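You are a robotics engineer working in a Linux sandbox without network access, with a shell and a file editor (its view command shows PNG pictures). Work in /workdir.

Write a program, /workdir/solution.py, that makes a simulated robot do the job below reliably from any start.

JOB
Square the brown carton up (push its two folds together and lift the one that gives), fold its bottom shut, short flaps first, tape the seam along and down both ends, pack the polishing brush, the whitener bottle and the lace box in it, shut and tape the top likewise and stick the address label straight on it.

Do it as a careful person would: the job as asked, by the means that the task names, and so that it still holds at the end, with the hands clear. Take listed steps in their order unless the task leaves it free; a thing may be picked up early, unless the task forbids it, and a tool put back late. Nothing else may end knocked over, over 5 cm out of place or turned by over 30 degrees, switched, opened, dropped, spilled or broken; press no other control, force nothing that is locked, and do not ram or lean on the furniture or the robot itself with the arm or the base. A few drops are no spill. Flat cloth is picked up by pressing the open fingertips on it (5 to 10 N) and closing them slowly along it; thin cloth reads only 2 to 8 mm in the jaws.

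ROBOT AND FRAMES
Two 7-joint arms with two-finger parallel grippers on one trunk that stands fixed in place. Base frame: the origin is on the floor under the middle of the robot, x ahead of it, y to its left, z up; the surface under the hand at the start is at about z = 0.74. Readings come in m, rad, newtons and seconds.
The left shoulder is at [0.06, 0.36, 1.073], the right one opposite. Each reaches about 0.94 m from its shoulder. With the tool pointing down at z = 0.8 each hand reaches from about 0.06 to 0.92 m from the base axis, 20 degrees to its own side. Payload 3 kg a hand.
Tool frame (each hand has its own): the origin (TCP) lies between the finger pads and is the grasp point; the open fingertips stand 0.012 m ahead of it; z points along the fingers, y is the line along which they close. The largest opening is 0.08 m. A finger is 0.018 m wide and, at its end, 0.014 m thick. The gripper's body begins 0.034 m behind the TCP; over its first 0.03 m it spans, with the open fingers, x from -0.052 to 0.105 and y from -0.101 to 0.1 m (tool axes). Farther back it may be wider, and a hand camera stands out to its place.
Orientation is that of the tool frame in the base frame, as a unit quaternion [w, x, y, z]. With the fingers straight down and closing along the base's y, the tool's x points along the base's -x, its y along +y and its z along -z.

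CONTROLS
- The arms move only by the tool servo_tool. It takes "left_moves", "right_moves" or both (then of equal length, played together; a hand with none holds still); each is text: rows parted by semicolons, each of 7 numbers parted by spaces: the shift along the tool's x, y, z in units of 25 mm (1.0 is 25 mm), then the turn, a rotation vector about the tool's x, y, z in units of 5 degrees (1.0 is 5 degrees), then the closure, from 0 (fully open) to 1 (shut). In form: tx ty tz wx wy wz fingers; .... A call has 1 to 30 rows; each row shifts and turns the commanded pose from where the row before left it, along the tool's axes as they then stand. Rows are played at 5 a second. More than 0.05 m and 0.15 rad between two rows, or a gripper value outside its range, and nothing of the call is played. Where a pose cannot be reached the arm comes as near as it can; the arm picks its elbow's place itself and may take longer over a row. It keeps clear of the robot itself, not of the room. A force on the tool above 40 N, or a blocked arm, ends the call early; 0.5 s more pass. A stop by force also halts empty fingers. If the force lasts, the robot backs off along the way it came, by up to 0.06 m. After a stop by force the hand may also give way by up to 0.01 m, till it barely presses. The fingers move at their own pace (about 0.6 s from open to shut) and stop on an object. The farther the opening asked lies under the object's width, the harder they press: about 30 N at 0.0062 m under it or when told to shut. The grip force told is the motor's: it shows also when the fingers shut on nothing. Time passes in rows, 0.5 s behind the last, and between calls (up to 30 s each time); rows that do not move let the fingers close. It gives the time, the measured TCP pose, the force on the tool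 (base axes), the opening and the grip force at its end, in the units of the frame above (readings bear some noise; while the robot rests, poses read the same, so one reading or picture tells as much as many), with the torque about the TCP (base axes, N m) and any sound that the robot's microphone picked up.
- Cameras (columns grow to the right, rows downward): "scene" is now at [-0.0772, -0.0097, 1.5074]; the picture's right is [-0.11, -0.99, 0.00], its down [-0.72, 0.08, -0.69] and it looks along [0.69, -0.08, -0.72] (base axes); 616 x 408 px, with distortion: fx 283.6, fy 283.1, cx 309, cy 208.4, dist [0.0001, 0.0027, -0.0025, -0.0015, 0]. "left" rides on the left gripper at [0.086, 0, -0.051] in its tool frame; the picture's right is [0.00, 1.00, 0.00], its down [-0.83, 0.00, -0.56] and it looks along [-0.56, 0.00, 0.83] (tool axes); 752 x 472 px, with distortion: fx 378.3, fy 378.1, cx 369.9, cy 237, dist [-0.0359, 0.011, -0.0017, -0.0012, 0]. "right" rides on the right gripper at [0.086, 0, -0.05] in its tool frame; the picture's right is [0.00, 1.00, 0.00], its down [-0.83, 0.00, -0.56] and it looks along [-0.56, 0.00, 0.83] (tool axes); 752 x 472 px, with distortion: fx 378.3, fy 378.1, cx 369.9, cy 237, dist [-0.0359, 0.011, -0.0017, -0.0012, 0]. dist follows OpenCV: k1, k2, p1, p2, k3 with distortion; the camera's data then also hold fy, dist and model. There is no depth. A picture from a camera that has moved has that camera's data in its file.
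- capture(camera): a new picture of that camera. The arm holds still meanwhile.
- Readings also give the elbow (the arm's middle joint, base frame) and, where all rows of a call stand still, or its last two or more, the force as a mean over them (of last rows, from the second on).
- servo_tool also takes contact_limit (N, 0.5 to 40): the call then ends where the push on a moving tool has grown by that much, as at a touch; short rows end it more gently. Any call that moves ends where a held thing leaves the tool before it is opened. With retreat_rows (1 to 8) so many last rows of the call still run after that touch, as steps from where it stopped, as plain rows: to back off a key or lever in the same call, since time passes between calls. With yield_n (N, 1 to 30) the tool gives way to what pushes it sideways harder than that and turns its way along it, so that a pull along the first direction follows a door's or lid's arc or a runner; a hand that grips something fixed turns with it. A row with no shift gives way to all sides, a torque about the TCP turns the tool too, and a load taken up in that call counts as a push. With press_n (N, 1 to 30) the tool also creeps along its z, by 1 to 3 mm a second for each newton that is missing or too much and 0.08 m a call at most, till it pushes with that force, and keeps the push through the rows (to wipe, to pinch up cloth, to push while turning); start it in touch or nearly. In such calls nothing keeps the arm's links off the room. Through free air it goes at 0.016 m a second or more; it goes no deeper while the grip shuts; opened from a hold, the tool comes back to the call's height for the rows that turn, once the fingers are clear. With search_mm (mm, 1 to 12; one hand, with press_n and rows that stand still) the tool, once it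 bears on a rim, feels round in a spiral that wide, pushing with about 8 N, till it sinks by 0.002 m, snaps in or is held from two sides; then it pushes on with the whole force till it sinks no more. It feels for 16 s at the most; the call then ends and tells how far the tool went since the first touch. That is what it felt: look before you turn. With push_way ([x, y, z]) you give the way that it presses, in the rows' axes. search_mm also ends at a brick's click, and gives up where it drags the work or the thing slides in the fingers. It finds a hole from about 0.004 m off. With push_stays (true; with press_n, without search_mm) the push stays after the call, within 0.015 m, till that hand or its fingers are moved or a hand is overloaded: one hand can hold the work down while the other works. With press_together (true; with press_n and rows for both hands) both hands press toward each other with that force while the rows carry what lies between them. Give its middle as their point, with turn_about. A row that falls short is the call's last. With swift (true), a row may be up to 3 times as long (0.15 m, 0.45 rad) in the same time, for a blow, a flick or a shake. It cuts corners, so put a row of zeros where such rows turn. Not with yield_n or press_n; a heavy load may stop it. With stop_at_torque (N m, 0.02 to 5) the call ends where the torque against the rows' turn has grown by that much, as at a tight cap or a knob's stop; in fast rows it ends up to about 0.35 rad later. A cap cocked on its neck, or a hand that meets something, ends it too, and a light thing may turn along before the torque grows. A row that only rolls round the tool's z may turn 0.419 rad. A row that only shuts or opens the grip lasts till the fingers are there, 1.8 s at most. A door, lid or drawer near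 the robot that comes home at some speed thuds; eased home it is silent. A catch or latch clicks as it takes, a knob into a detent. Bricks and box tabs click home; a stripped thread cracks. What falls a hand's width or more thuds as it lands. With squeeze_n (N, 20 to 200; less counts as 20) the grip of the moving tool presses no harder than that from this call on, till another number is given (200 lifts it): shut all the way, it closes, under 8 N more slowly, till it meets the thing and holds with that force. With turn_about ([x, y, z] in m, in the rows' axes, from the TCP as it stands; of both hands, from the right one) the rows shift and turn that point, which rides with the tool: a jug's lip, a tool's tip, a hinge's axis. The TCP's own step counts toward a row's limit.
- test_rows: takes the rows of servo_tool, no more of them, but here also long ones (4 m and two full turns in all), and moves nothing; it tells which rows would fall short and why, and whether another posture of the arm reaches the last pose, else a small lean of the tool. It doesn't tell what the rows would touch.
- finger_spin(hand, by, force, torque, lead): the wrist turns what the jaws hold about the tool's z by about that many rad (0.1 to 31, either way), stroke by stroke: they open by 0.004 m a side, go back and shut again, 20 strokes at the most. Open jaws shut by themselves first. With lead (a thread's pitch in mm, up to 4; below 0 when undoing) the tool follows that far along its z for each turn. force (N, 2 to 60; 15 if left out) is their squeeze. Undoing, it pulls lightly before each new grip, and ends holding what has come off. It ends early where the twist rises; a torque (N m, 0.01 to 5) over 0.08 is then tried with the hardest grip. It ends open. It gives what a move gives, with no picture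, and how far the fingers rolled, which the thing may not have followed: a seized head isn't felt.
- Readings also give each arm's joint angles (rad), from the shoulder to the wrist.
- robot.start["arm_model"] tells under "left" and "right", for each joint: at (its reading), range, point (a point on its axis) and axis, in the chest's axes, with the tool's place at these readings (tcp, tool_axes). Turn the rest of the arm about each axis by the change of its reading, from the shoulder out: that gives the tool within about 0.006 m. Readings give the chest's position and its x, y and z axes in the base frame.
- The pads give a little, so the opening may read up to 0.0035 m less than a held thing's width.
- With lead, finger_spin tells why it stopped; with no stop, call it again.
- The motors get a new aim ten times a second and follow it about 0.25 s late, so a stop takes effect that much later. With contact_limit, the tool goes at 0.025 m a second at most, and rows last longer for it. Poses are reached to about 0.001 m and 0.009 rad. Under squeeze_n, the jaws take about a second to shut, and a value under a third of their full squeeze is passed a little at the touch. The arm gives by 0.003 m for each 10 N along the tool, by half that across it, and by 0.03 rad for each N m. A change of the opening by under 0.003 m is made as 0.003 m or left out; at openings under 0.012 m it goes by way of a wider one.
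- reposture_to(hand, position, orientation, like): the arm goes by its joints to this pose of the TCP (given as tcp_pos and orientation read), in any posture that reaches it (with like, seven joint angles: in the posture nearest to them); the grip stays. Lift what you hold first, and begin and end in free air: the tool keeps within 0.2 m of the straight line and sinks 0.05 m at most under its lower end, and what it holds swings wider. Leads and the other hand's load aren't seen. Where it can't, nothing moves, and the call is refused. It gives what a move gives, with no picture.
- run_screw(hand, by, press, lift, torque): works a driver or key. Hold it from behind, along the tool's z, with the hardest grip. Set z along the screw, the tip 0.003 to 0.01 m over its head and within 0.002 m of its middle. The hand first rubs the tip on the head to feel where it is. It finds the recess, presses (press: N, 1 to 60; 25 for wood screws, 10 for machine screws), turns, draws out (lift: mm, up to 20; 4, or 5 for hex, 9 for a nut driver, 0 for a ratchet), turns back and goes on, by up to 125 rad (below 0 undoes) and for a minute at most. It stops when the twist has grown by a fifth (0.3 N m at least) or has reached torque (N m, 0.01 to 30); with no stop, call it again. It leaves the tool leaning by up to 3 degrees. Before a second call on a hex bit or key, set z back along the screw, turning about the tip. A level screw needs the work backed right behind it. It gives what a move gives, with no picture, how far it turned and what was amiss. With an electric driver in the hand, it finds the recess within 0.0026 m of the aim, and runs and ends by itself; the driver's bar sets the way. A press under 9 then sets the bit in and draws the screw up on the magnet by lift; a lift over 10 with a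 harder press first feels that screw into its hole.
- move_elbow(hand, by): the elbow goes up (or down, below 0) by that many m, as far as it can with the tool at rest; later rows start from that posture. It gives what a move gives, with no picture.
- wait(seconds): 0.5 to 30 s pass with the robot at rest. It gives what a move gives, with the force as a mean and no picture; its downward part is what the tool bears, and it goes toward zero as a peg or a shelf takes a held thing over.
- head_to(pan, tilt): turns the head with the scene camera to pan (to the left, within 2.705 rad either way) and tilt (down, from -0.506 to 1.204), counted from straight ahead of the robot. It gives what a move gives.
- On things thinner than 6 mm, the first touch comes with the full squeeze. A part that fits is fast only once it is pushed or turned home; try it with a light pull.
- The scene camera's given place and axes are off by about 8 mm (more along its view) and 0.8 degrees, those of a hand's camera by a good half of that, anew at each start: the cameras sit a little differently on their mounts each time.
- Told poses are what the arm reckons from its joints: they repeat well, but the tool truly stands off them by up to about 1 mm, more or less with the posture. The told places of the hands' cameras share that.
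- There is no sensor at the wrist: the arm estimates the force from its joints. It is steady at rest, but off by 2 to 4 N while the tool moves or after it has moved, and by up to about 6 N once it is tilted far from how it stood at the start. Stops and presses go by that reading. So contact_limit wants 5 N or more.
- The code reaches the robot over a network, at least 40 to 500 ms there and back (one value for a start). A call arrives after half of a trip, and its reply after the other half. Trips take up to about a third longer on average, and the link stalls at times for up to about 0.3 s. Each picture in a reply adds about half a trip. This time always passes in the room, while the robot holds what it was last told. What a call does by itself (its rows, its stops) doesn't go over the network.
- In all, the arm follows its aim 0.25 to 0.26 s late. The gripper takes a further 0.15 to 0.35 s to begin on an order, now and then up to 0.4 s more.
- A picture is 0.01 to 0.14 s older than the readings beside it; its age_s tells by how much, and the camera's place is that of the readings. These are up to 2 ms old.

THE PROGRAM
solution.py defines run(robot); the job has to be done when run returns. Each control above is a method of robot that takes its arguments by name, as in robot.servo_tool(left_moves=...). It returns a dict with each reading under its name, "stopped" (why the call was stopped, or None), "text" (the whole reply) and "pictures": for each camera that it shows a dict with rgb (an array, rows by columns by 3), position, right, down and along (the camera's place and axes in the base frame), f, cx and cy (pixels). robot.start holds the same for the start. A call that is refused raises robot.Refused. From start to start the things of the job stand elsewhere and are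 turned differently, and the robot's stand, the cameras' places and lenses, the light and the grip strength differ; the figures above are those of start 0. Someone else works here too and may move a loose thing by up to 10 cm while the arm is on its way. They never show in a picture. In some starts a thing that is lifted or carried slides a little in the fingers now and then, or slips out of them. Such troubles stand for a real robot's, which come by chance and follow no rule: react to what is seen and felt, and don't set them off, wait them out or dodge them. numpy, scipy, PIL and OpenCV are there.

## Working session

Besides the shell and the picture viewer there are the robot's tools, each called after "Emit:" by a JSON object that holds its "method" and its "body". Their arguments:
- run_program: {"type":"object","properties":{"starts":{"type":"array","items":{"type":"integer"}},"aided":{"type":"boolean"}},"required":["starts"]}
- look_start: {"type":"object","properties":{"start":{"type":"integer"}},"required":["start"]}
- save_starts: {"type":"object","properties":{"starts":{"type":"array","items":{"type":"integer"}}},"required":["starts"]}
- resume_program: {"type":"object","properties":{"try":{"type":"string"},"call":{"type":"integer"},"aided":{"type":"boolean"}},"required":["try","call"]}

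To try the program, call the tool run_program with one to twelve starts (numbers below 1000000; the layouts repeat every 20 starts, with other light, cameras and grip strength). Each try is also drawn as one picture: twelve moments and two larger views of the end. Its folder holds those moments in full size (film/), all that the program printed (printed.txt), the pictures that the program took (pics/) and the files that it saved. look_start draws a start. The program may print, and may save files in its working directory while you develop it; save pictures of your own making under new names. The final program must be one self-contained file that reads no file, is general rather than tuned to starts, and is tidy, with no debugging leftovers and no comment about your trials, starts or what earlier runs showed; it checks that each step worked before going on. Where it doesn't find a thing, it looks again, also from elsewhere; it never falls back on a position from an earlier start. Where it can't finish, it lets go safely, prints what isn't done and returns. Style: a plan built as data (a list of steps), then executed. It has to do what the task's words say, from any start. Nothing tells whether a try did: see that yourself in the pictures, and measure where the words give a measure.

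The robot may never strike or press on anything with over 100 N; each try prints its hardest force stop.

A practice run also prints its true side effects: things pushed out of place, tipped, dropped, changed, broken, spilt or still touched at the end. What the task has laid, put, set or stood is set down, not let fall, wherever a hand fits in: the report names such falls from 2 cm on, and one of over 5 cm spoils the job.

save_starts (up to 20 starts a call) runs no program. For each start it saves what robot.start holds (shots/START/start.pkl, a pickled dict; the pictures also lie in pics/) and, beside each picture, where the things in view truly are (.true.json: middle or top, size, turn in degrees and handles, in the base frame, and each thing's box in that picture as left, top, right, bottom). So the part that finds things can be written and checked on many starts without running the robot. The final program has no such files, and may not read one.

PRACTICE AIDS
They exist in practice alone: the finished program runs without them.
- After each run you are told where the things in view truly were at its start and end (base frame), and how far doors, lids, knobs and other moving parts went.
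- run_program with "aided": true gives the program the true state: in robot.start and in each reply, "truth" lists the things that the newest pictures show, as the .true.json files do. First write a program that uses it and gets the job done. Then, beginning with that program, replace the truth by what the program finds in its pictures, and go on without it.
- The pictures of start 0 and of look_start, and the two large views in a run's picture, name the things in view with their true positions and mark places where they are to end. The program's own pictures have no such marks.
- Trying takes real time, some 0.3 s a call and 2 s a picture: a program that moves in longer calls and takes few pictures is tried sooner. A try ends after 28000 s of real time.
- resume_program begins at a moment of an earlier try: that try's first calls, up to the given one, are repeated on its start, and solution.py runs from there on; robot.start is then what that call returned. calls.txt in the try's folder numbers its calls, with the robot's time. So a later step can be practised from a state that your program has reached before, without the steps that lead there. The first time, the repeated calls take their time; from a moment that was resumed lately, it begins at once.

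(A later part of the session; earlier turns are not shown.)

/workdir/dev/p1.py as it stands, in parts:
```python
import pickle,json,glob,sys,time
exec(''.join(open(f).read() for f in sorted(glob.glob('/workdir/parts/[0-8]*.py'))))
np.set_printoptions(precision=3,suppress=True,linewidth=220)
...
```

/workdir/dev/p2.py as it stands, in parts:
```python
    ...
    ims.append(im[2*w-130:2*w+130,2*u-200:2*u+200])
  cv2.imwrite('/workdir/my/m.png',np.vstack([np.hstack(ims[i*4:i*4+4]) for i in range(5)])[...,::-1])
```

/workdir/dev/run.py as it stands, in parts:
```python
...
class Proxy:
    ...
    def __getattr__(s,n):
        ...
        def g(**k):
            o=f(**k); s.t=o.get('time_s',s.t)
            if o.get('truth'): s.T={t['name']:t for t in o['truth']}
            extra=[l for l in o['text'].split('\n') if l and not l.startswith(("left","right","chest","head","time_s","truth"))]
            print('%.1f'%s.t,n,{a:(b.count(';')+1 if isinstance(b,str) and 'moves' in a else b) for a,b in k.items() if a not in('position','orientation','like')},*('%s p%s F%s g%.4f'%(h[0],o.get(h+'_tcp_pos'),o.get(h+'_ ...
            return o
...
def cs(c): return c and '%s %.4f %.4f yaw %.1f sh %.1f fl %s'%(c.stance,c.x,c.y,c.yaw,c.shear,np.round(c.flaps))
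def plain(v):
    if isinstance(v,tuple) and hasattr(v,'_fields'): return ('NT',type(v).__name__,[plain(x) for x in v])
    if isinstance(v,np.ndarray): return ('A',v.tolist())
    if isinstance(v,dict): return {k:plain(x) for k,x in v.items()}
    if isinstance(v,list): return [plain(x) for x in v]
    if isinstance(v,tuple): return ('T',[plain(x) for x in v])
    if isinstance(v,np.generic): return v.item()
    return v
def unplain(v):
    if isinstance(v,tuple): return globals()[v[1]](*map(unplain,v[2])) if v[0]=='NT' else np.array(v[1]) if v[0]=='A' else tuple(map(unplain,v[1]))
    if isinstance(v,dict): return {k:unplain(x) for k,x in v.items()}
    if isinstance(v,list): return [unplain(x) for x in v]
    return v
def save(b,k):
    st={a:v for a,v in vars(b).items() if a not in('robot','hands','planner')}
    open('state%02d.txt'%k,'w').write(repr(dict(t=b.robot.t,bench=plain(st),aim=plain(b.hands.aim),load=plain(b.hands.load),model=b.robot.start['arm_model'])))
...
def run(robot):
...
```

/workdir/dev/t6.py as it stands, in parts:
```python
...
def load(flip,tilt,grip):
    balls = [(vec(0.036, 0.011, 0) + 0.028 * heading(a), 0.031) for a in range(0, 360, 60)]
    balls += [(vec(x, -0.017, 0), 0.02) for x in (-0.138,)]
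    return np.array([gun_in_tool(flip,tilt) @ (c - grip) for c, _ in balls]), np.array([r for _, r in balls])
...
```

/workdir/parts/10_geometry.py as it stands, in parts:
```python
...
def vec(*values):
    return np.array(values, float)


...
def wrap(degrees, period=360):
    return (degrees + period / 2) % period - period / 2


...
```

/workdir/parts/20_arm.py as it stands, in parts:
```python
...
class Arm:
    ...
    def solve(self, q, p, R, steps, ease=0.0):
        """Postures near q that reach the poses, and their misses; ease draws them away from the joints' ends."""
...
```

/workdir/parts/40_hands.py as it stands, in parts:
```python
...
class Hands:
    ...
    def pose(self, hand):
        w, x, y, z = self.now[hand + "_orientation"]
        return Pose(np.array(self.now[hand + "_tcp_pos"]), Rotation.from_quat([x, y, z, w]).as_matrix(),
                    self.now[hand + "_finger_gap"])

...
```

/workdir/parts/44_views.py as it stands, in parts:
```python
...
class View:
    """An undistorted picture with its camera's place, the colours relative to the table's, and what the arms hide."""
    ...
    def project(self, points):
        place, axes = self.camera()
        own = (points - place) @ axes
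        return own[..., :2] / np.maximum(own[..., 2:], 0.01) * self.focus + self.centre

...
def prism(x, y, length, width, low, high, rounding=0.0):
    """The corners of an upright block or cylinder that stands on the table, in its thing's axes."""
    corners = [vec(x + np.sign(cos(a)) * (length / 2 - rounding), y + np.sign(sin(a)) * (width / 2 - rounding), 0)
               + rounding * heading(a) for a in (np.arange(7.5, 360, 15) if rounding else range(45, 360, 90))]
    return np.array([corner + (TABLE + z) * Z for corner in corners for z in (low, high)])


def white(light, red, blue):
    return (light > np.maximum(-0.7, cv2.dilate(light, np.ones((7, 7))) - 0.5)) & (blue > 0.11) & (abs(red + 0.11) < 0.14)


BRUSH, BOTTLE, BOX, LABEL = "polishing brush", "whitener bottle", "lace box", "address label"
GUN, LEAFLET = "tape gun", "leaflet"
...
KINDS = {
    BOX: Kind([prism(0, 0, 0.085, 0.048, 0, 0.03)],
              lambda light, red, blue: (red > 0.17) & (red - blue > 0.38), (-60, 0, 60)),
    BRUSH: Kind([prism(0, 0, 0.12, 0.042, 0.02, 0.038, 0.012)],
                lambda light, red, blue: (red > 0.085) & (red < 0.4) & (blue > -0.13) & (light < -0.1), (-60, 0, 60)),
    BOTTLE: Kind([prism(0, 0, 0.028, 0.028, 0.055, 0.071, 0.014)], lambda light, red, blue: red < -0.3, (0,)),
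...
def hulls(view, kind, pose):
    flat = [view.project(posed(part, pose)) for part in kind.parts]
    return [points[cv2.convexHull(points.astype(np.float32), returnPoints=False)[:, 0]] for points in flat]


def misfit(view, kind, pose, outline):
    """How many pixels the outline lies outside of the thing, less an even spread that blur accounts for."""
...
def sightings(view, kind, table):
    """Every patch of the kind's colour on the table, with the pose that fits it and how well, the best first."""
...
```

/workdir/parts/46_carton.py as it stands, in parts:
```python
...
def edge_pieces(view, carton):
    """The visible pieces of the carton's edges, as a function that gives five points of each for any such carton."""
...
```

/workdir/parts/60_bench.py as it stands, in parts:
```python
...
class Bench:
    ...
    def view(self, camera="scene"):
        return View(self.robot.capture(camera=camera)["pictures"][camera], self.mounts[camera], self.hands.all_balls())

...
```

Emit:
{"method": "run_program", "body": {"starts": [0,3,7,8,10,12,18,19], "aided": true}}

```text
start 0: the program ran to its end; ended at 39 s after 24 calls; force stops 0; side effects: none; picture: runs/031_start0/film.png
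truly, at the start (base frame, m): brown carton middle [0.524, -0.224, 0.742], turned -93.0 degrees; polishing brush middle [0.652, 0.186, 0.759], turned 19.0 degrees; brown carton inside top [0.48, -0.221, 0.828], turned -93.0 degrees; whitener bottle middle [0.524, -0.025, 0.775], turned 173.0 degrees; lace box middle [0.528, 0.1, 0.755], turned 117.0 degrees; address label middle [0.703, 0.03, 0.815], turned -77.0 degrees; label feeder middle [0.728, 0.036, 0.777], turned -77.0 degrees; steel rod middle [0.605, 0.302, 0.762], turned 0.0 degrees; brown carton back wall middle [0.514, -0.394, 0.752], turned to 178.0 degrees (shut 90.0, open 0.0); brown carton back bottom flap middle [0.421, -0.388, 0.752], turned to 0.0 degrees (shut 90.0, open 0.0); steel rod middle [0.605, 0.336, 0.762], turned 0.0 degrees; brown carton back top flap middle [0.608, -0.399, 0.752], turned to 0.0 degrees (shut 90.0, open 0.0); steel rod middle [0.605, 0.37, 0.762], turned 0.0 degrees; brown carton left wall middle [0.526, -0.189, 0.749], turned to 2.0 degrees (shut 90.0, open 0.0); steel rod middle [0.605, 0.404, 0.762], turned 0.0 degrees; brown carton front bottom flap middle [0.43, -0.219, 0.742], turned to 0.0 degrees (shut 90.0, open 0.0)
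truly, at the end (base frame, m): brown carton middle [0.524, -0.224, 0.742], turned -93.0 degrees; polishing brush middle [0.652, 0.186, 0.759], turned 19.0 degrees; brown carton inside top [0.48, -0.221, 0.828], turned -93.0 degrees; whitener bottle middle [0.524, -0.025, 0.775], turned 173.0 degrees; lace box middle [0.528, 0.1, 0.755], turned 117.0 degrees; address label middle [0.703, 0.03, 0.815], turned -77.0 degrees; brown carton back bottom flap middle [0.421, -0.388, 0.752], turned to 0.0 degrees (shut 90.0, open 0.0)
truly, parts that move: brown carton back wall turns from 90 (shut) to 0 (open) degrees: 178 at the start, 178 to 178 on the way, 178 at the end; brown carton back bottom flap turns from 90 (shut) to 0 (open) degrees: 0 at the start, 0 to 0 on the way, 0 at the end; brown carton back top flap turns from 90 (shut) to 0 (open) degrees: 0 at the start, 0 to 0 on the way, 0 at the end; brown carton left wall turns from 90 (shut) to 0 (open) degrees: 2 at the start, 2 to 2 on the way, 2 at the end; brown carton front bottom flap turns from 90 (shut) to 0 (open) degrees: 0 at the start, 0 to 0 on the way, 0 at the end; brown carton front top flap turns from 90 (shut) to 0 (open) degrees: 0 at the start, 0 to 0 on the way, 0 at the end; brown carton left bottom flap turns from 90 (shut) to 0 (open) degrees: 0 at the start, 0 to 0 on the way, 0 at the end; brown carton left top flap turns from 90 (shut) to 0 (open) degrees: 0 at the start, 0 to 0 on the way, 0 at the end
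0 find the things t=39 real 41 cpu 8 lying 0.5111 -0.3067 yaw -94.5 sh 2.3 fl [-0. -0. -0. -0.] | [0.524, -0.224, 0.742] -93.0/0

start 3: the program ran to its end; ended at 38 s after 22 calls; force stops 0; side effects: none; picture: runs/031_start3/film.png
truly, at the start (base frame, m): polishing brush middle [0.362, 0.127, 0.759], turned 160.0 degrees; brown carton inside top [0.396, -0.303, 0.828], turned -91.0 degrees; whitener bottle middle [0.35, -0.082, 0.775], turned 90.0 degrees; lace box middle [0.352, 0.016, 0.755], turned -100.0 degrees; address label middle [0.58, -0.045, 0.815], turned -74.0 degrees; label feeder middle [0.605, -0.038, 0.777], turned -74.0 degrees; brown carton back bottom flap middle [0.344, -0.472, 0.752], turned to 0.0 degrees (shut 90.0, open 0.0); brown carton back wall middle [0.438, -0.473, 0.752], turned to 178.0 degrees (shut 90.0, open 0.0); brown carton front bottom flap middle [0.347, -0.302, 0.742], turned to 0.0 degrees (shut 90.0, open 0.0); brown carton left bottom flap middle [0.351, -0.267, 0.749], turned to 0.0 degrees (shut 90.0, open 0.0); brown carton back top flap middle [0.531, -0.475, 0.752], turned to 0.0 degrees (shut 90.0, open 0.0); brown carton left wall middle [0.441, -0.269, 0.749], turned to 2.0 degrees (shut 90.0, open 0.0); brown carton front top flap middle [0.534, -0.305, 0.742], turned to 0.0 degrees (shut 90.0, open 0.0); red tape gun middle [0.473, -0.654, 0.769], turned -8.0 degrees; brown carton left top flap middle [0.531, -0.27, 0.749], turned to 0.0 degrees (shut 90.0, open 0.0)
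truly, at the end (base frame, m): brown carton middle [0.44, -0.304, 0.742], turned -91.0 degrees; polishing brush middle [0.362, 0.127, 0.759], turned 160.0 degrees; brown carton inside top [0.396, -0.303, 0.828], turned -91.0 degrees; whitener bottle middle [0.35, -0.082, 0.775], turned 90.0 degrees; lace box middle [0.352, 0.016, 0.755], turned -100.0 degrees; address label middle [0.58, -0.045, 0.815], turned -74.0 degrees; steel rod middle [0.455, 0.388, 0.762], turned 0.0 degrees; steel rod middle [0.455, 0.422, 0.762], turned 0.0 degrees; steel rod middle [0.455, 0.354, 0.762], turned 0.0 degrees; steel rod middle [0.455, 0.32, 0.762], turned 0.0 degrees
truly, parts that move: brown carton back bottom flap turns from 90 (shut) to 0 (open) degrees: 0 at the start, 0 to 0 on the way, 0 at the end; brown carton back wall turns from 90 (shut) to 0 (open) degrees: 178 at the start, 178 to 178 on the way, 178 at the end; brown carton front bottom flap turns from 90 (shut) to 0 (open) degrees: 0 at the start, 0 to 0 on the way, 0 at the end; brown carton left bottom flap turns from 90 (shut) to 0 (open) degrees: 0 at the start, 0 to 0 on the way, 0 at the end; brown carton back top flap turns from 90 (shut) to 0 (open) degrees: 0 at the start, 0 to 0 on the way, 0 at the end; brown carton left wall turns from 90 (shut) to 0 (open) degrees: 2 at the start, 2 to 2 on the way, 2 at the end; brown carton front top flap turns from 90 (shut) to 0 (open) degrees: 0 at the start, 0 to 0 on the way, 0 at the end; brown carton left top flap turns from 90 (shut) to 0 (open) degrees: 0 at the start, 0 to 0 on the way, 0 at the end
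0 find the things t=37 real 37 cpu 8 lying 0.4374 -0.3864 yaw -90.9 sh 2.1 fl [-0.  0.  0. -0.] | [0.44, -0.304, 0.742] -91.0/0

start 7: the program ran to its end; ended at 40 s after 22 calls; force stops 0; side effects: none; picture: runs/031_start7/film.png
truly, at the start (base frame, m): polishing brush middle [0.479, 0.145, 0.759], turned 65.0 degrees; brown carton inside top [0.364, -0.123, 0.828], turned -68.0 degrees; whitener bottle middle [0.589, -0.015, 0.775], turned -87.0 degrees; lace box middle [0.353, 0.158, 0.755], turned 115.0 degrees; address label middle [0.619, 0.15, 0.815], turned -65.0 degrees; brown carton back top flap middle [0.557, -0.227, 0.752], turned to 0.0 degrees (shut 90.0, open 0.0); label feeder middle [0.642, 0.161, 0.777], turned -65.0 degrees; brown carton back wall middle [0.47, -0.263, 0.752], turned to 178.0 degrees (shut 90.0, open 0.0); brown carton back bottom flap middle [0.384, -0.299, 0.752], turned to 0.0 degrees (shut 90.0, open 0.0); brown carton left top flap middle [0.475, -0.039, 0.749], turned to 0.0 degrees (shut 90.0, open 0.0); leaflet middle [0.837, -0.228, 0.873], turned -92.0 degrees; brown carton front top flap middle [0.492, -0.07, 0.742], turned to 0.0 degrees (shut 90.0, open 0.0); brown carton left wall middle [0.392, -0.074, 0.749], turned to 2.0 degrees (shut 90.0, open 0.0); steel rod middle [0.505, 0.402, 0.762], turned 0.0 degrees; red tape gun middle [0.552, -0.536, 0.769], turned 5.0 degrees; brown carton front bottom flap middle [0.319, -0.142, 0.742], turned to 0.0 degrees (shut 90.0, open 0.0)
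truly, at the end (base frame, m): brown carton middle [0.405, -0.106, 0.742], turned -68.0 degrees; polishing brush middle [0.479, 0.145, 0.759], turned 65.0 degrees; brown carton inside top [0.364, -0.123, 0.828], turned -68.0 degrees; whitener bottle middle [0.589, -0.015, 0.775], turned -87.0 degrees; lace box middle [0.353, 0.158, 0.755], turned 115.0 degrees; address label middle [0.619, 0.15, 0.815], turned -65.0 degrees; steel rod middle [0.505, 0.402, 0.762], turned 0.0 degrees; steel rod middle [0.505, 0.436, 0.762], turned 0.0 degrees
truly, parts that move: brown carton back top flap turns from 90 (shut) to 0 (open) degrees: 0 at the start, 0 to 0 on the way, 0 at the end; brown carton back wall turns from 90 (shut) to 0 (open) degrees: 178 at the start, 178 to 178 on the way, 178 at the end; brown carton back bottom flap turns from 90 (shut) to 0 (open) degrees: 0 at the start, 0 to 0 on the way, 0 at the end; brown carton left top flap turns from 90 (shut) to 0 (open) degrees: 0 at the start, 0 to 0 on the way, 0 at the end; brown carton front top flap turns from 90 (shut) to 0 (open) degrees: 0 at the start, 0 to 0 on the way, 0 at the end; brown carton left wall turns from 90 (shut) to 0 (open) degrees: 2 at the start, 2 to 2 on the way, 2 at the end; brown carton front bottom flap turns from 90 (shut) to 0 (open) degrees: 0 at the start, 0 to 0 on the way, 0 at the end; brown carton left bottom flap turns from 90 (shut) to 0 (open) degrees: 0 at the start, 0 to 0 on the way, 0 at the end
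0 find the things t=40 real 41 cpu 7 lying 0.4357 -0.1827 yaw -66.5 sh 2.1 fl [ 0.  0. -0.  0.] | [0.405, -0.106, 0.742] -68.0/0

start 8: the program ran to its end; ended at 35 s after 21 calls; force stops 0; side effects: none; picture: runs/031_start8/film.png
truly, at the start (base frame, m): brown carton middle [0.516, -0.218, 0.742], turned -120.0 degrees; polishing brush middle [0.345, 0.028, 0.759], turned 106.0 degrees; brown carton inside top [0.478, -0.195, 0.828], turned -120.0 degrees; whitener bottle middle [0.498, 0.22, 0.775], turned 147.0 degrees; lace box middle [0.309, 0.172, 0.755], turned -71.0 degrees; address label middle [0.489, 0.024, 0.815], turned -91.0 degrees; brown carton left top flap middle [0.612, -0.232, 0.749], turned to 0.0 degrees (shut 90.0, open 0.0); brown carton front top flap middle [0.598, -0.265, 0.742], turned to 0.0 degrees (shut 90.0, open 0.0); brown carton left wall middle [0.534, -0.187, 0.749], turned to 2.0 degrees (shut 90.0, open 0.0); label feeder middle [0.515, 0.024, 0.777], turned -91.0 degrees; brown carton back top flap middle [0.513, -0.412, 0.752], turned to 0.0 degrees (shut 90.0, open 0.0); brown carton back wall middle [0.431, -0.365, 0.752], turned to 178.0 degrees (shut 90.0, open 0.0); brown carton left bottom flap middle [0.456, -0.142, 0.749], turned to 0.0 degrees (shut 90.0, open 0.0); brown carton front bottom flap middle [0.435, -0.171, 0.742], turned to 0.0 degrees (shut 90.0, open 0.0); steel rod middle [0.455, 0.352, 0.762], turned 0.0 degrees; leaflet middle [0.817, -0.237, 0.873], turned -89.0 degrees
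truly, at the end (base frame, m): brown carton middle [0.516, -0.218, 0.742], turned -120.0 degrees; polishing brush middle [0.345, 0.028, 0.759], turned 106.0 degrees; brown carton inside top [0.478, -0.195, 0.828], turned -120.0 degrees; whitener bottle middle [0.498, 0.22, 0.775], turned 147.0 degrees; lace box middle [0.309, 0.172, 0.755], turned -71.0 degrees; address label middle [0.489, 0.024, 0.815], turned -91.0 degrees; steel rod middle [0.455, 0.386, 0.762], turned 0.0 degrees; steel rod middle [0.455, 0.42, 0.762], turned 0.0 degrees; steel rod middle [0.455, 0.352, 0.762], turned 0.0 degrees; steel rod middle [0.455, 0.454, 0.762], turned 0.0 degrees; steel rod middle [0.455, 0.488, 0.762], turned 0.0 degrees
truly, parts that move: brown carton left top flap turns from 90 (shut) to 0 (open) degrees: 0 at the start, 0 to 0 on the way, 0 at the end; brown carton front top flap turns from 90 (shut) to 0 (open) degrees: 0 at the start, 0 to 0 on the way, 0 at the end; brown carton left wall turns from 90 (shut) to 0 (open) degrees: 2 at the start, 2 to 2 on the way, 2 at the end; brown carton back top flap turns from 90 (shut) to 0 (open) degrees: 0 at the start, 0 to 0 on the way, 0 at the end; brown carton back wall turns from 90 (shut) to 0 (open) degrees: 178 at the start, 178 to 178 on the way, 178 at the end; brown carton left bottom flap turns from 90 (shut) to 0 (open) degrees: 0 at the start, 0 to 0 on the way, 0 at the end; brown carton front bottom flap turns from 90 (shut) to 0 (open) degrees: 0 at the start, 0 to 0 on the way, 0 at the end; brown carton back bottom flap turns from 90 (shut) to 0 (open) degrees: 0 at the start, 0 to 0 on the way, 0 at the end
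0 find the things t=34 real 33 cpu 8 lying 0.4746 -0.2883 yaw -118.6 sh 2.1 fl [-0.  0.  0.  0.] | [0.516, -0.218, 0.742] -120.0/0

start 10: the program ran to its end; ended at 36 s after 21 calls; force stops 0; side effects: none; picture: runs/031_start10/film.png
truly, at the start (base frame, m): polishing brush middle [0.421, -0.002, 0.759], turned 163.0 degrees; brown carton inside top [0.432, -0.191, 0.828], turned -82.0 degrees; whitener bottle middle [0.309, 0.098, 0.775], turned -123.0 degrees; lace box middle [0.399, 0.186, 0.755], turned -77.0 degrees; address label middle [0.506, 0.139, 0.815], turned -100.0 degrees; brown carton back wall middle [0.5, -0.353, 0.752], turned to 178.0 degrees (shut 90.0, open 0.0); brown carton back top flap middle [0.593, -0.34, 0.752], turned to 0.0 degrees (shut 90.0, open 0.0); brown carton back bottom flap middle [0.407, -0.366, 0.752], turned to 0.0 degrees (shut 90.0, open 0.0); label feeder middle [0.531, 0.135, 0.777], turned -100.0 degrees; red tape gun middle [0.475, -0.546, 0.769], turned -1.0 degrees; brown carton front top flap middle [0.569, -0.171, 0.742], turned to 0.0 degrees (shut 90.0, open 0.0); brown carton left wall middle [0.471, -0.15, 0.749], turned to 2.0 degrees (shut 90.0, open 0.0); steel rod middle [0.455, 0.352, 0.762], turned 0.0 degrees; brown carton left top flap middle [0.56, -0.137, 0.749], turned to 0.0 degrees (shut 90.0, open 0.0); brown carton front bottom flap middle [0.383, -0.198, 0.742], turned to 0.0 degrees (shut 90.0, open 0.0); steel rod middle [0.455, 0.386, 0.762], turned 0.0 degrees
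truly, at the end (base frame, m): brown carton middle [0.476, -0.185, 0.742], turned -82.0 degrees; polishing brush middle [0.421, -0.002, 0.759], turned 163.0 degrees; brown carton inside top [0.432, -0.191, 0.828], turned -82.0 degrees; whitener bottle middle [0.309, 0.098, 0.775], turned -123.0 degrees; lace box middle [0.399, 0.186, 0.755], turned -77.0 degrees; address label middle [0.506, 0.139, 0.815], turned -100.0 degrees; steel rod middle [0.455, 0.386, 0.762], turned 0.0 degrees; steel rod middle [0.455, 0.42, 0.762], turned 0.0 degrees; steel rod middle [0.455, 0.352, 0.762], turned 0.0 degrees; steel rod middle [0.455, 0.454, 0.762], turned 0.0 degrees; steel rod middle [0.455, 0.488, 0.762], turned 0.0 degrees
truly, parts that move: brown carton back wall turns from 90 (shut) to 0 (open) degrees: 178 at the start, 178 to 178 on the way, 178 at the end; brown carton back top flap turns from 90 (shut) to 0 (open) degrees: 0 at the start, 0 to 0 on the way, 0 at the end; brown carton back bottom flap turns from 90 (shut) to 0 (open) degrees: 0 at the start, 0 to 0 on the way, 0 at the end; brown carton front top flap turns from 90 (shut) to 0 (open) degrees: 0 at the start, 0 to 0 on the way, 0 at the end; brown carton left wall turns from 90 (shut) to 0 (open) degrees: 2 at the start, 2 to 2 on the way, 2 at the end; brown carton left top flap turns from 90 (shut) to 0 (open) degrees: 0 at the start, 0 to 0 on the way, 0 at the end; brown carton front bottom flap turns from 90 (shut) to 0 (open) degrees: 0 at the start, 0 to 0 on the way, 0 at the end; brown carton left bottom flap turns from 90 (shut) to 0 (open) degrees: 0 at the start, 0 to 0 on the way, 0 at the end
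0 find the things t=35 real 39 cpu 8 lying 0.4868 -0.2675 yaw -81.6 sh 2.1 fl [-0.  0.  0. -0.] | [0.476, -0.185, 0.742] -82.0/0

start 12: the program ran to its end; ended at 32 s after 21 calls; force stops 0; side effects: none; picture: runs/031_start12/film.png
truly, at the start (base frame, m): brown carton middle [0.393, -0.167, 0.742], turned -100.0 degrees; polishing brush middle [0.328, 0.044, 0.759], turned -21.0 degrees; brown carton inside top [0.349, -0.159, 0.828], turned -100.0 degrees; whitener bottle middle [0.373, 0.263, 0.775], turned 172.0 degrees; lace box middle [0.471, 0.04, 0.755], turned 126.0 degrees; address label middle [0.513, 0.191, 0.815], turned -96.0 degrees; label feeder middle [0.539, 0.188, 0.777], turned -96.0 degrees; leaflet middle [0.759, -0.167, 0.873], turned -107.0 degrees; brown carton back top flap middle [0.457, -0.35, 0.752], turned to 0.0 degrees (shut 90.0, open 0.0); steel rod middle [0.455, 0.402, 0.762], turned 0.0 degrees; brown carton front top flap middle [0.485, -0.182, 0.742], turned to 0.0 degrees (shut 90.0, open 0.0); brown carton left top flap middle [0.487, -0.147, 0.749], turned to 0.0 degrees (shut 90.0, open 0.0); steel rod middle [0.455, 0.436, 0.762], turned 0.0 degrees; brown carton back wall middle [0.364, -0.334, 0.752], turned to 178.0 degrees (shut 90.0, open 0.0); red tape gun middle [0.523, -0.553, 0.769], turned 8.0 degrees; steel rod middle [0.455, 0.47, 0.762], turned 0.0 degrees
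truly, at the end (base frame, m): brown carton middle [0.393, -0.167, 0.742], turned -100.0 degrees; polishing brush middle [0.328, 0.044, 0.759], turned -21.0 degrees; brown carton inside top [0.349, -0.159, 0.828], turned -100.0 degrees; whitener bottle middle [0.373, 0.263, 0.775], turned 172.0 degrees; lace box middle [0.471, 0.04, 0.755], turned 126.0 degrees; address label middle [0.513, 0.191, 0.815], turned -96.0 degrees; steel rod middle [0.455, 0.402, 0.762], turned 0.0 degrees; steel rod middle [0.455, 0.436, 0.762], turned 0.0 degrees; steel rod middle [0.455, 0.47, 0.762], turned 0.0 degrees
truly, parts that move: brown carton back top flap turns from 90 (shut) to 0 (open) degrees: 0 at the start, 0 to 0 on the way, 0 at the end; brown carton front top flap turns from 90 (shut) to 0 (open) degrees: 0 at the start, 0 to 0 on the way, 0 at the end; brown carton left top flap turns from 90 (shut) to 0 (open) degrees: 0 at the start, 0 to 0 on the way, 0 at the end; brown carton back wall turns from 90 (shut) to 0 (open) degrees: 178 at the start, 178 to 178 on the way, 178 at the end; brown carton left wall turns from 90 (shut) to 0 (open) degrees: 2 at the start, 2 to 2 on the way, 2 at the end; brown carton left bottom flap turns from 90 (shut) to 0 (open) degrees: 0 at the start, 0 to 0 on the way, 0 at the end; brown carton front bottom flap turns from 90 (shut) to 0 (open) degrees: 0 at the start, 0 to 0 on the way, 0 at the end; brown carton back bottom flap turns from 90 (shut) to 0 (open) degrees: 0 at the start, 0 to 0 on the way, 0 at the end
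0 find the things t=32 real 35 cpu 8 lying 0.3750 -0.2473 yaw -100.0 sh 2.1 fl [-0. -0.  0. -0.] | [0.393, -0.167, 0.742] -100.0/0

start 18: the program ran to its end; ended at 37 s after 21 calls; force stops 0; side effects: none; picture: runs/031_start18/film.png
truly, at the start (base frame, m): polishing brush middle [0.334, 0.103, 0.759], turned 120.0 degrees; brown carton inside top [0.363, -0.164, 0.828], turned -65.0 degrees; whitener bottle middle [0.447, 0.268, 0.775], turned 162.0 degrees; lace box middle [0.351, 0.233, 0.755], turned 151.0 degrees; address label middle [0.571, 0.114, 0.815], turned -96.0 degrees; leaflet middle [0.751, -0.227, 0.873], turned -86.0 degrees; brown carton back top flap middle [0.559, -0.261, 0.752], turned to 0.0 degrees (shut 90.0, open 0.0); label feeder middle [0.597, 0.112, 0.777], turned -96.0 degrees; brown carton back wall middle [0.474, -0.3, 0.752], turned to 178.0 degrees (shut 90.0, open 0.0); red tape gun middle [0.571, -0.528, 0.769], turned 0.0 degrees; brown carton back bottom flap middle [0.389, -0.339, 0.752], turned to 0.0 degrees (shut 90.0, open 0.0); steel rod middle [0.455, 0.402, 0.762], turned 0.0 degrees; brown carton front top flap middle [0.489, -0.107, 0.742], turned to 0.0 degrees (shut 90.0, open 0.0); steel rod middle [0.455, 0.436, 0.762], turned 0.0 degrees; brown carton left top flap middle [0.471, -0.076, 0.749], turned to 0.0 degrees (shut 90.0, open 0.0); steel rod middle [0.455, 0.47, 0.762], turned 0.0 degrees
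truly, at the end (base frame, m): polishing brush middle [0.334, 0.103, 0.759], turned 120.0 degrees; brown carton inside top [0.363, -0.164, 0.828], turned -65.0 degrees; whitener bottle middle [0.447, 0.268, 0.775], turned 162.0 degrees; lace box middle [0.351, 0.233, 0.755], turned 151.0 degrees; address label middle [0.571, 0.114, 0.815], turned -96.0 degrees; steel rod middle [0.455, 0.402, 0.762], turned 0.0 degrees; steel rod middle [0.455, 0.436, 0.762], turned 0.0 degrees; steel rod middle [0.455, 0.47, 0.762], turned 0.0 degrees
truly, parts that move: brown carton back top flap turns from 90 (shut) to 0 (open) degrees: 0 at the start, 0 to 0 on the way, 0 at the end; brown carton back wall turns from 90 (shut) to 0 (open) degrees: 178 at the start, 178 to 178 on the way, 178 at the end; brown carton back bottom flap turns from 90 (shut) to 0 (open) degrees: 0 at the start, 0 to 0 on the way, 0 at the end; brown carton front top flap turns from 90 (shut) to 0 (open) degrees: 0 at the start, 0 to 0 on the way, 0 at the end; brown carton left top flap turns from 90 (shut) to 0 (open) degrees: 0 at the start, 0 to 0 on the way, 0 at the end; brown carton left wall turns from 90 (shut) to 0 (open) degrees: 2 at the start, 2 to 2 on the way, 2 at the end; brown carton front bottom flap turns from 90 (shut) to 0 (open) degrees: 0 at the start, 0 to 0 on the way, 0 at the end; brown carton left bottom flap turns from 90 (shut) to 0 (open) degrees: 0 at the start, 0 to 0 on the way, 0 at the end
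0 find the things t=37 real 36 cpu 8 lying 0.4358 -0.2235 yaw -65.4 sh 2.2 fl [-0.  0.  0. -0.] | None None/None

start 19: the program ran to its end; ended at 51 s after 25 calls; force stops 0; side effects: none; picture: runs/031_start19/film.png
truly, at the start (base frame, m): brown carton middle [0.699, -0.255, 0.742], turned -109.0 degrees; polishing brush middle [0.588, 0.001, 0.759], turned 156.0 degrees; brown carton inside top [0.657, -0.24, 0.828], turned -109.0 degrees; whitener bottle middle [0.693, 0.112, 0.775], turned 93.0 degrees; lace box middle [0.569, 0.181, 0.755], turned -29.0 degrees; address label middle [0.814, 0.037, 0.815], turned -63.0 degrees; steel rod middle [0.705, 0.302, 0.762], turned 0.0 degrees; steel rod middle [0.705, 0.336, 0.762], turned 0.0 degrees; steel rod middle [0.705, 0.37, 0.762], turned 0.0 degrees; brown carton back bottom flap middle [0.556, -0.386, 0.752], turned to 0.0 degrees (shut 90.0, open 0.0); steel rod middle [0.705, 0.404, 0.762], turned 0.0 degrees; brown carton front bottom flap middle [0.61, -0.225, 0.742], turned to 0.0 degrees (shut 90.0, open 0.0); brown carton left bottom flap middle [0.625, -0.193, 0.749], turned to 0.0 degrees (shut 90.0, open 0.0); brown carton back wall middle [0.645, -0.416, 0.752], turned to 178.0 degrees (shut 90.0, open 0.0); rod rest middle [0.705, 0.42, 0.751], turned -90.0 degrees; steel rod middle [0.705, 0.438, 0.762], turned 0.0 degrees
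truly, at the end (base frame, m): brown carton middle [0.699, -0.255, 0.742], turned -109.0 degrees; polishing brush middle [0.588, 0.001, 0.759], turned 156.0 degrees; brown carton inside top [0.657, -0.24, 0.828], turned -109.0 degrees; whitener bottle middle [0.693, 0.112, 0.775], turned 93.0 degrees; lace box middle [0.569, 0.181, 0.755], turned -29.0 degrees; address label middle [0.814, 0.037, 0.815], turned -63.0 degrees
truly, parts that move: brown carton back bottom flap turns from 90 (shut) to 0 (open) degrees: 0 at the start, 0 to 0 on the way, 0 at the end; brown carton front bottom flap turns from 90 (shut) to 0 (open) degrees: 0 at the start, 0 to 0 on the way, 0 at the end; brown carton left bottom flap turns from 90 (shut) to 0 (open) degrees: 0 at the start, 0 to 0 on the way, 0 at the end; brown carton back wall turns from 90 (shut) to 0 (open) degrees: 178 at the start, 178 to 178 on the way, 178 at the end; brown carton left wall turns from 90 (shut) to 0 (open) degrees: 2 at the start, 2 to 2 on the way, 2 at the end; brown carton back top flap turns from 90 (shut) to 0 (open) degrees: 0 at the start, 0 to 0 on the way, 0 at the end; brown carton front top flap turns from 90 (shut) to 0 (open) degrees: 0 at the start, 0 to 0 on the way, 0 at the end; brown carton left top flap turns from 90 (shut) to 0 (open) degrees: 0 at the start, 0 to 0 on the way, 0 at the end
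0 find the things t=50 real 44 cpu 7 lying 0.6722 -0.3291 yaw -108.6 sh 2.1 fl [-0.  0. -0. -0.] | [0.699, -0.255, 0.742] -109.0/0
```

```bash
cd /workdir && cat > dev/lib.py <<'E'
import pickle,json,glob,sys,time
exec(''.join(open(f).read() for f in sorted(glob.glob('/workdir/parts/[0-8]*.py'))))
np.set_printoptions(precision=3,suppress=True,linewidth=220)
_r=open('/workdir/dev/run.py').read()
exec(_r[_r.index('def cs('):_r.index('def save(')])
def truth(s):
    T={}
    for f in glob.glob(f'/workdir/shots/{s%20}/pics/*.true.json'):
        for t in json.load(open(f))['things']: T[t['name'].replace('red ','')]=t
    return T
def loadview(f,mounts=None):
    p,m,b=pickle.load(open(f,'rb')); p['rgb']=cv2.imdecode(p['rgb'],1)
    cam='scene' if p['rgb'].shape[1]<700 else ('left' if np.linalg.norm(b[0][8:8+40]-p['position'],axis=1).min()<0.03 else 'right')
    v=View(p,mounts[cam] if mounts else m,b); v.name=cam
    K=np.array([[p['f'],0,p['cx']],[0,p['fy'],p['cy']],[0,0,1]]); v.rgb=cv2.undistort(p['rgb'],K,np.array(p['dist']))
    return v
def state(run,k): return unplain(eval(open(glob.glob(f'/workdir/runs/{run}*/state%02d.txt'%k)[0]).read())['bench'])
def up(v,z): return cv2.resize(v.rgb,None,fx=z,fy=z,interpolation=cv2.INTER_CUBIC)
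def px(q,z): return ((q+.5)*z-.5).round().astype(np.int32)
def draw(v,im,c,z,col=(0,255,0)):
    for q in v.project(edge_pieces(v,c)[0](c)): cv2.line(im,tuple(px(q[0],z)),tuple(px(q[-1],z)),col)
def sheet(ims,cols):
    h=max(i.shape[0] for i in ims); w=max(i.shape[1] for i in ims); W=np.zeros((h*((len(ims)+cols-1)//cols),w*cols,3),np.uint8)
    for k,i in enumerate(ims): W[h*(k//cols):h*(k//cols)+i.shape[0],w*(k%cols):w*(k%cols)+i.shape[1]]=i
    cv2.imwrite('/workdir/my/m.png',W[...,::-1])
class Fake:
    def __init__(s,d): s.start=d
E
cat > dev/p4.py <<'E'
exec(open('/workdir/dev/lib.py').read())
D={}
for s in (0,3,7,8,10,12,18,19):
    S=state(f'031_start{s}',1); T=truth(s); M=S['mounts']
    V=[loadview(f,M) for f in sorted(glob.glob(f'/workdir/runs/031_start{s}/view*.pkl'))[1:]]
    seen={n:[] for n in S['things']}; o=''
    for v in V:
        for n in seen:
            if v.name=='scene' or (v.name=='right')==(n==GUN):
                F=[f for f in sightings(v,KINDS[n],S['table']) if math.dist(f.pose[:2],S['things'][n][:2])<0.1][:1]
                seen[n]+=[f for f in F if f.match>.55 and f.seen>.6]
    for n in seen:
        o+='| %s %d '%(n[-3:],len(seen[n]))+('%+.1f %+.1f %+.1f'%(*(1000*(S['things'][n][:2]-T[n]['centre'][:2])),0 if n==BOTTLE else wrap(S['things'][n][2]-T[n]['yaw']-90*(n==LABEL),180)) if n in T else '')
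    print(s,o)
    D[s]=(S,T,V,seen)
ims=[]
for s in (7,10):
  S,T,V,seen=D[s]
  for v in (V[1],V[3],V[5]):
    im=v.rgb.copy(); im[v.arm_depth<2]//=2
    for n in seen:
        for f in seen[n]:
            if f.view is v:
                for h in hulls(v,KINDS[n],S['things'][n]): cv2.polylines(im,[px(h,1)],True,(0,255,0))
                for u,w in f.outline.astype(int): im[w,u]=(255,0,255)
    ims.append(im)
sheet(ims,2)
pickle.dump({s:(S['mounts'],{n:plain(p) for n,p in S['things'].items()},T,{n:[(f.view.name,f.view.told_place,f.view.told_axes,f.view.focus,f.view.centre,f.outline) for f in seen[n]] for n in seen}) for s,(S,T,V,seen) in D.items()},open('/workdir/my/seen.pkl','wb'))
E
python3 dev/p4.py
```

```text
0 | box 5 -0.4 +1.0 +0.3| ush 5 -0.6 +1.2 +0.4| tle 5 -0.6 -0.5 +0.0| bel 5 +1.0 +0.0 -0.1| gun 5 
3 | box 4 -1.0 +1.7 -0.1| ush 5 +0.2 +1.8 +0.6| tle 5 -0.1 +0.2 +0.0| bel 5 +0.8 +0.8 +0.3| gun 5 -0.3 -2.2 +1.3
7 | box 5 -0.4 +0.4 +0.2| ush 5 -0.1 +1.0 +0.3| tle 5 +1.0 -1.0 +0.0| bel 5 +0.7 +0.4 +0.1| gun 4 +1.7 -2.2 -0.1
8 | box 5 +1.6 +1.0 -0.2| ush 3 -2.0 +1.5 +0.8| tle 5 -0.4 -0.5 +0.0| bel 5 +1.9 +1.5 +0.4| gun 5 
10 | box 5 +0.8 -0.2 -0.2| ush 4 -0.7 -1.3 +0.0| tle 5 +0.2 -0.4 +0.0| bel 5 +0.8 -0.9 -0.6| gun 5 -0.3 -1.4 +0.7
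12 | box 5 -2.0 +0.3 +0.0| ush 3 -3.6 -0.4 +0.7| tle 5 -1.4 -0.4 +0.0| bel 5 -1.5 -0.7 -0.4| gun 4 -0.2 +0.0 -2.0
18 | box 5 -0.3 -1.0 +0.6| ush 3 -2.7 -2.1 -0.7| tle 5 -0.9 -1.1 +0.0| bel 4 -0.1 -1.6 -0.2| gun 5 +1.0 -2.3 +0.4
19 | box 4 +0.3 +2.5 +0.8| ush 5 +0.4 +2.2 +0.3| tle 5 +1.2 +1.7 +0.0| bel 5 +0.9 +1.4 +0.4| gun 4 
```

View /workdir/my/m.png

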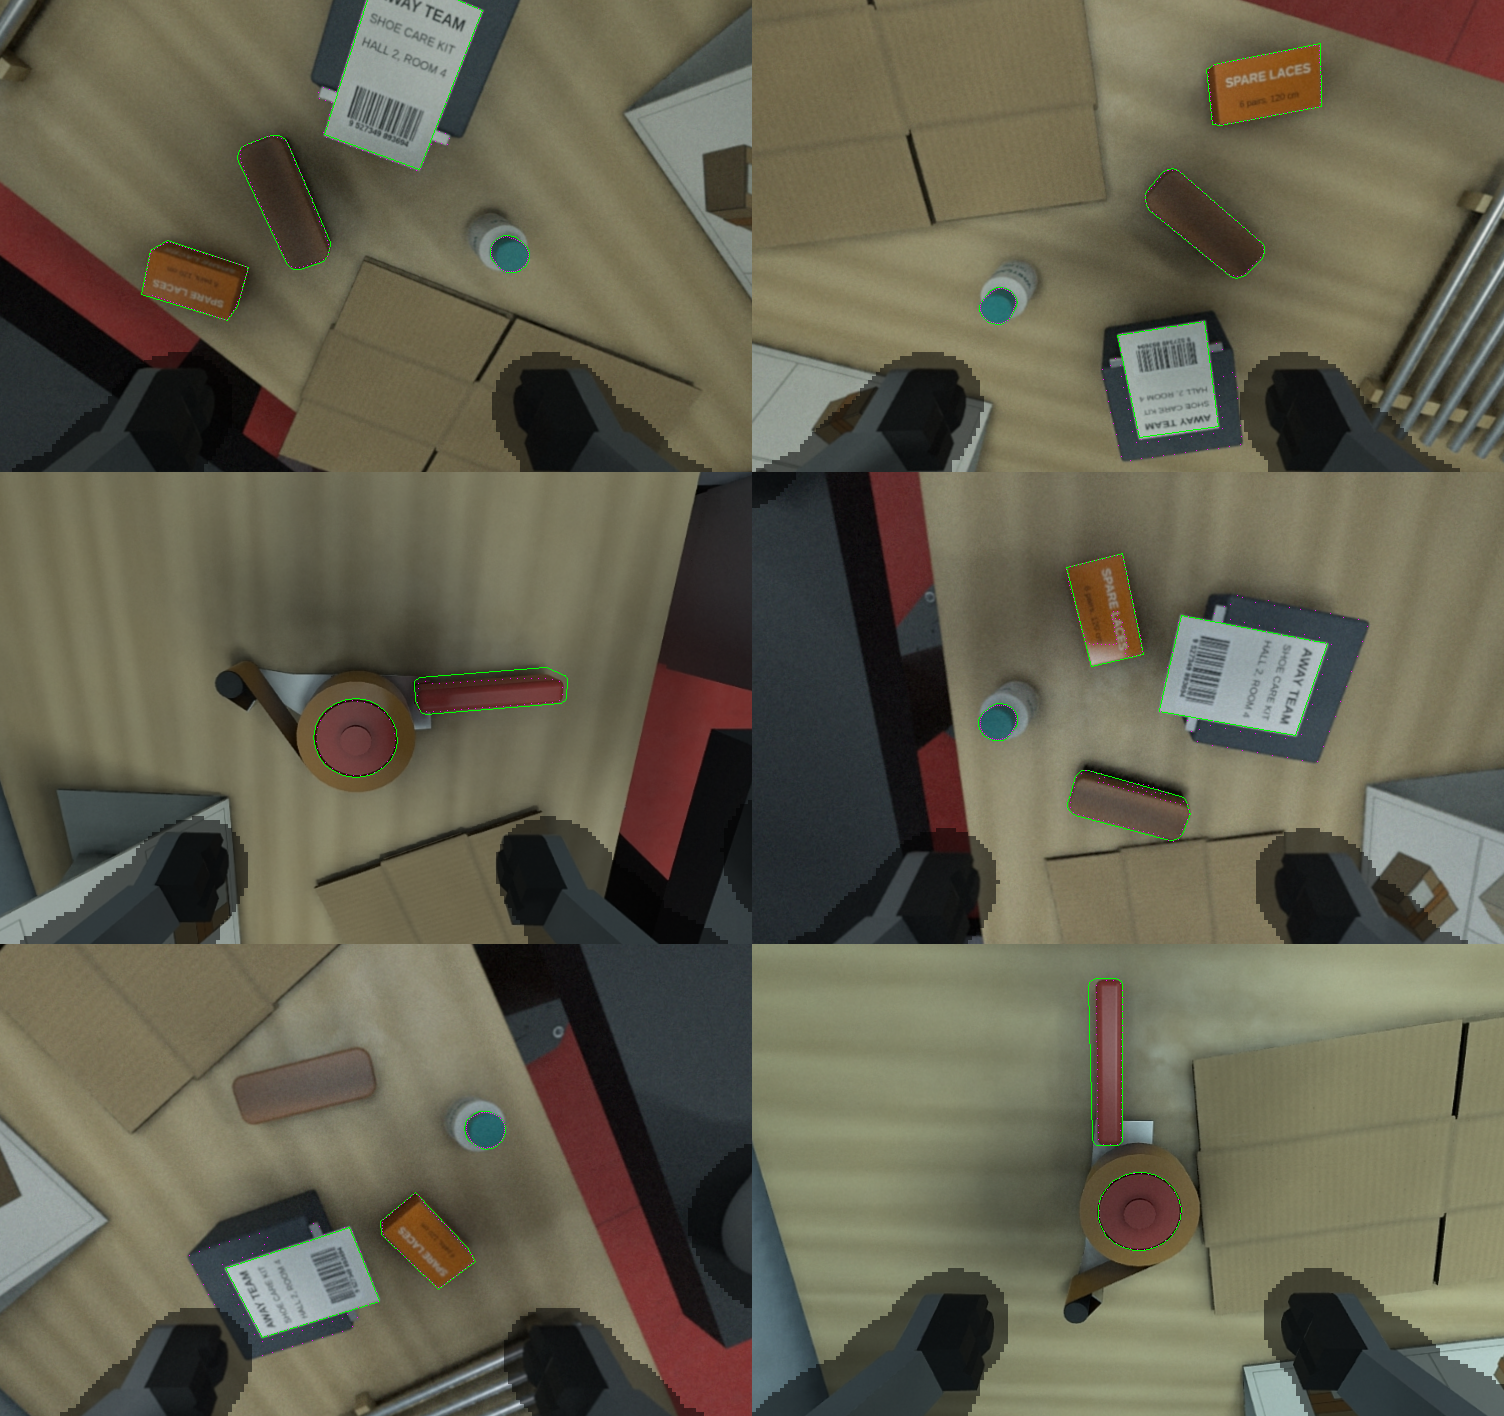

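```bash
cd /workdir && python3 - <<'E'
p='parts/44_views.py'; s=open(p).read()
s=s.replace("np.maximum(-0.7, cv2.dilate","np.maximum(-0.35, cv2.dilate")
s=s.replace("lambda light, red, blue: (red > 0.085) & (red < 0.4) & (blue > -0.13) & (light < -0.1), (-60, 0, 60)),",
"lambda light, red, blue: (red + 0.5 * blue > 0.085) & (red < 0.4) & (blue > -0.13) & (red > 0.02),\n                (-60, 0, 60)),")
open(p,'w').write(s)
E
python3 dev/p4.py && cat > dev/p5.py <<'E'
exec(open('/workdir/dev/lib.py').read())
from scipy.sparse import lil_matrix
D=pickle.load(open('/workdir/my/seen.pkl','rb'))
def kinds(k):
    K=dict(KINDS)
    K[GUN]=K[GUN]._replace(parts=[prism(k[0],k[1],2*k[2],2*k[2],k[3]-0.001,k[3],k[2]),prism(k[4],k[5],k[6],k[7],k[8],k[9],0.004)])
    K[BRUSH]=K[BRUSH]._replace(parts=[prism(0,0,k[10],k[11],k[12],k[13],k[14])])
    K[BOTTLE]=K[BOTTLE]._replace(parts=[prism(0,0,2*k[15],2*k[15],k[16],0.071,k[15])])
    K[BOX]=K[BOX]._replace(parts=[prism(0,0,0.085,0.048,k[17],0.03)])
    return K
k=vec(.036,.011,.037,.056,-.088,-.017,.13,.024,.015,.044,.12,.042,.02,.038,.012,.014,.055,0.001); k0=k.copy()
W={}
for s,(M,P,T,seen) in D.items():
    S={}
    for n in seen:
        S[n]=[]
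        for c,pl,ax,f,ce,o in seen[n]:
            v=View.__new__(View); v.mount,v.told_place,v.told_axes,v.focus,v.centre=M[c],pl,ax,f,ce; S[n].append((v,o))
    W[s]=(M,{n:unplain(p) for n,p in P.items()},T,S)
def res(s,x,K):
    M,P,T,S=W[s]
    for m,v in zip(M.values(),x[:18].reshape(3,6)): m[:]=v
    r=[x[:18]/np.repeat([.006,.01,.003,.005,.003,.005],3)]
    for n,p in zip(S,x[18:].reshape(-1,3)):
        if n in T: r+=[(p[:2]-T[n]['centre'][:2])/0.0005,[0 if n==BOTTLE else wrap(p[2]-T[n]['yaw']-90*(n==LABEL),180)/0.3]]
        for v,o in S[n]:
            m=misfit(v,K[n],p,o); r.append(np.sign(m)*np.sqrt(np.log1p(m**2)*20/len(m)))
    return np.concatenate(r)
Xs={s:np.concatenate([*W[s][0].values(),*[W[s][1][n] for n in W[s][3]]]) for s in W}
sc=np.concatenate([np.full(18,1e-5),np.tile([1e-5,1e-5,1e-2],5)])
for it in range(7):
    A=np.eye(len(k))/0.004**2; b=(k0-k)/0.004**2; keep={}; K=kinds(k); Ks=[kinds(k+1e-5*e) for e in np.eye(len(k))]; tot=0
    for s,x in Xs.items():
        r=res(s,x,K); tot+=r@r
        Jx=np.array([(res(s,x+e*h,K)-r)/h for e,h in zip(np.eye(len(x)),sc)]).T; Jk=np.array([(res(s,x,K2)-r)/1e-5 for K2 in Ks]).T
        Hx=np.linalg.inv(Jx.T@Jx+np.diag(1e-8/sc**2)); C=Jk.T@Jx
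        A+=Jk.T@Jk-C@Hx@C.T; b+=-Jk.T@r+C@Hx@Jx.T@r; keep[s]=(Hx,Jx.T@r,C)
    dk=np.linalg.solve(A,b); k=k+dk
    for s,(Hx,g,C) in keep.items(): Xs[s]=Xs[s]-Hx@(g+C.T@dk)
    print('%.0f'%tot,np.round(k*1000,1))
print(np.array([x[:18] for x in Xs.values()]).std(0)*1000)
pickle.dump(Xs,open('/workdir/my/truemounts.pkl','wb'))
E
python3 dev/p5.py
```

```text
0 | box 5 -0.4 +1.0 +0.3| ush 5 -0.6 +1.2 +0.4| tle 5 -0.6 -0.5 +0.0| bel 5 +1.0 +0.0 -0.1| gun 5 
3 | box 4 -1.0 +1.7 -0.1| ush 5 +0.2 +1.8 +0.6| tle 5 -0.1 +0.2 +0.0| bel 5 +0.8 +0.8 +0.3| gun 5 -0.3 -2.2 +1.3
7 | box 5 -0.4 +0.4 +0.2| ush 5 -0.1 +1.0 +0.3| tle 5 +1.0 -1.0 +0.0| bel 5 +0.7 +0.4 +0.1| gun 4 +1.7 -2.2 -0.1
8 | box 5 +1.6 +1.0 -0.2| ush 5 -2.0 +1.5 +0.8| tle 5 -0.4 -0.5 +0.0| bel 5 +1.9 +1.5 +0.4| gun 5 
10 | box 5 +0.8 -0.2 -0.2| ush 5 -0.7 -1.3 +0.0| tle 5 +0.2 -0.4 +0.0| bel 5 +0.8 -0.9 -0.6| gun 5 -0.3 -1.4 +0.7
12 | box 5 -2.0 +0.3 +0.0| ush 5 -3.6 -0.4 +0.7| tle 5 -1.4 -0.4 +0.0| bel 5 -1.5 -0.7 -0.4| gun 4 -0.2 +0.0 -2.0
18 | box 5 -0.3 -1.0 +0.6| ush 5 -2.7 -2.1 -0.7| tle 5 -0.9 -1.1 +0.0| bel 5 -0.1 -1.6 -0.2| gun 5 +1.0 -2.3 +0.4
19 | box 4 +0.3 +2.5 +0.8| ush 5 +0.4 +2.2 +0.3| tle 5 +1.2 +1.7 +0.0| bel 5 +0.9 +1.4 +0.4| gun 4 
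2701 [ 36.3   9.4  38.1  54.6 -87.  -15.8 130.2  18.2  14.1  45.2 118.7  41.3  20.5  34.8  11.7  14.   55.4   0.8]
1964 [ 36.2   9.5  36.9  54.3 -87.1 -17.1 128.8  18.7  14.7  44.5 118.5  41.2  20.5  35.   11.6  14.   55.5   0.9]
1579 [ 36.2   9.5  36.9  54.4 -87.2 -17.1 128.8  19.4  15.9  44.  118.2  40.9  20.6  35.   11.4  14.   55.5   0.8]
1557 [ 36.2   9.5  37.2  54.4 -87.2 -17.1 129.1  20.   16.   43.8 118.1  40.8  20.7  35.   11.4  14.   55.6   0.9]
1555 [ 36.2   9.5  37.2  54.4 -87.2 -17.1 129.1  20.   16.1  43.8 118.   40.7  20.7  35.   11.3  14.   55.6   0.9]
1554 [ 36.2   9.5  37.2  54.4 -87.2 -17.1 129.1  20.1  16.1  43.7 117.9  40.7  20.8  35.   11.3  14.   55.6   0.9]
1554 [ 36.2   9.5  37.2  54.4 -87.2 -17.1 129.1  20.1  16.1  43.7 117.9  40.6  20.8  35.   11.3  14.   55.6   0.9]
[4.167 2.577 6.461 5.011 5.297 6.544 3.661 1.882 3.132 2.943 2.962 3.539 2.644 2.908 2.704 2.414 2.252 2.964]
```

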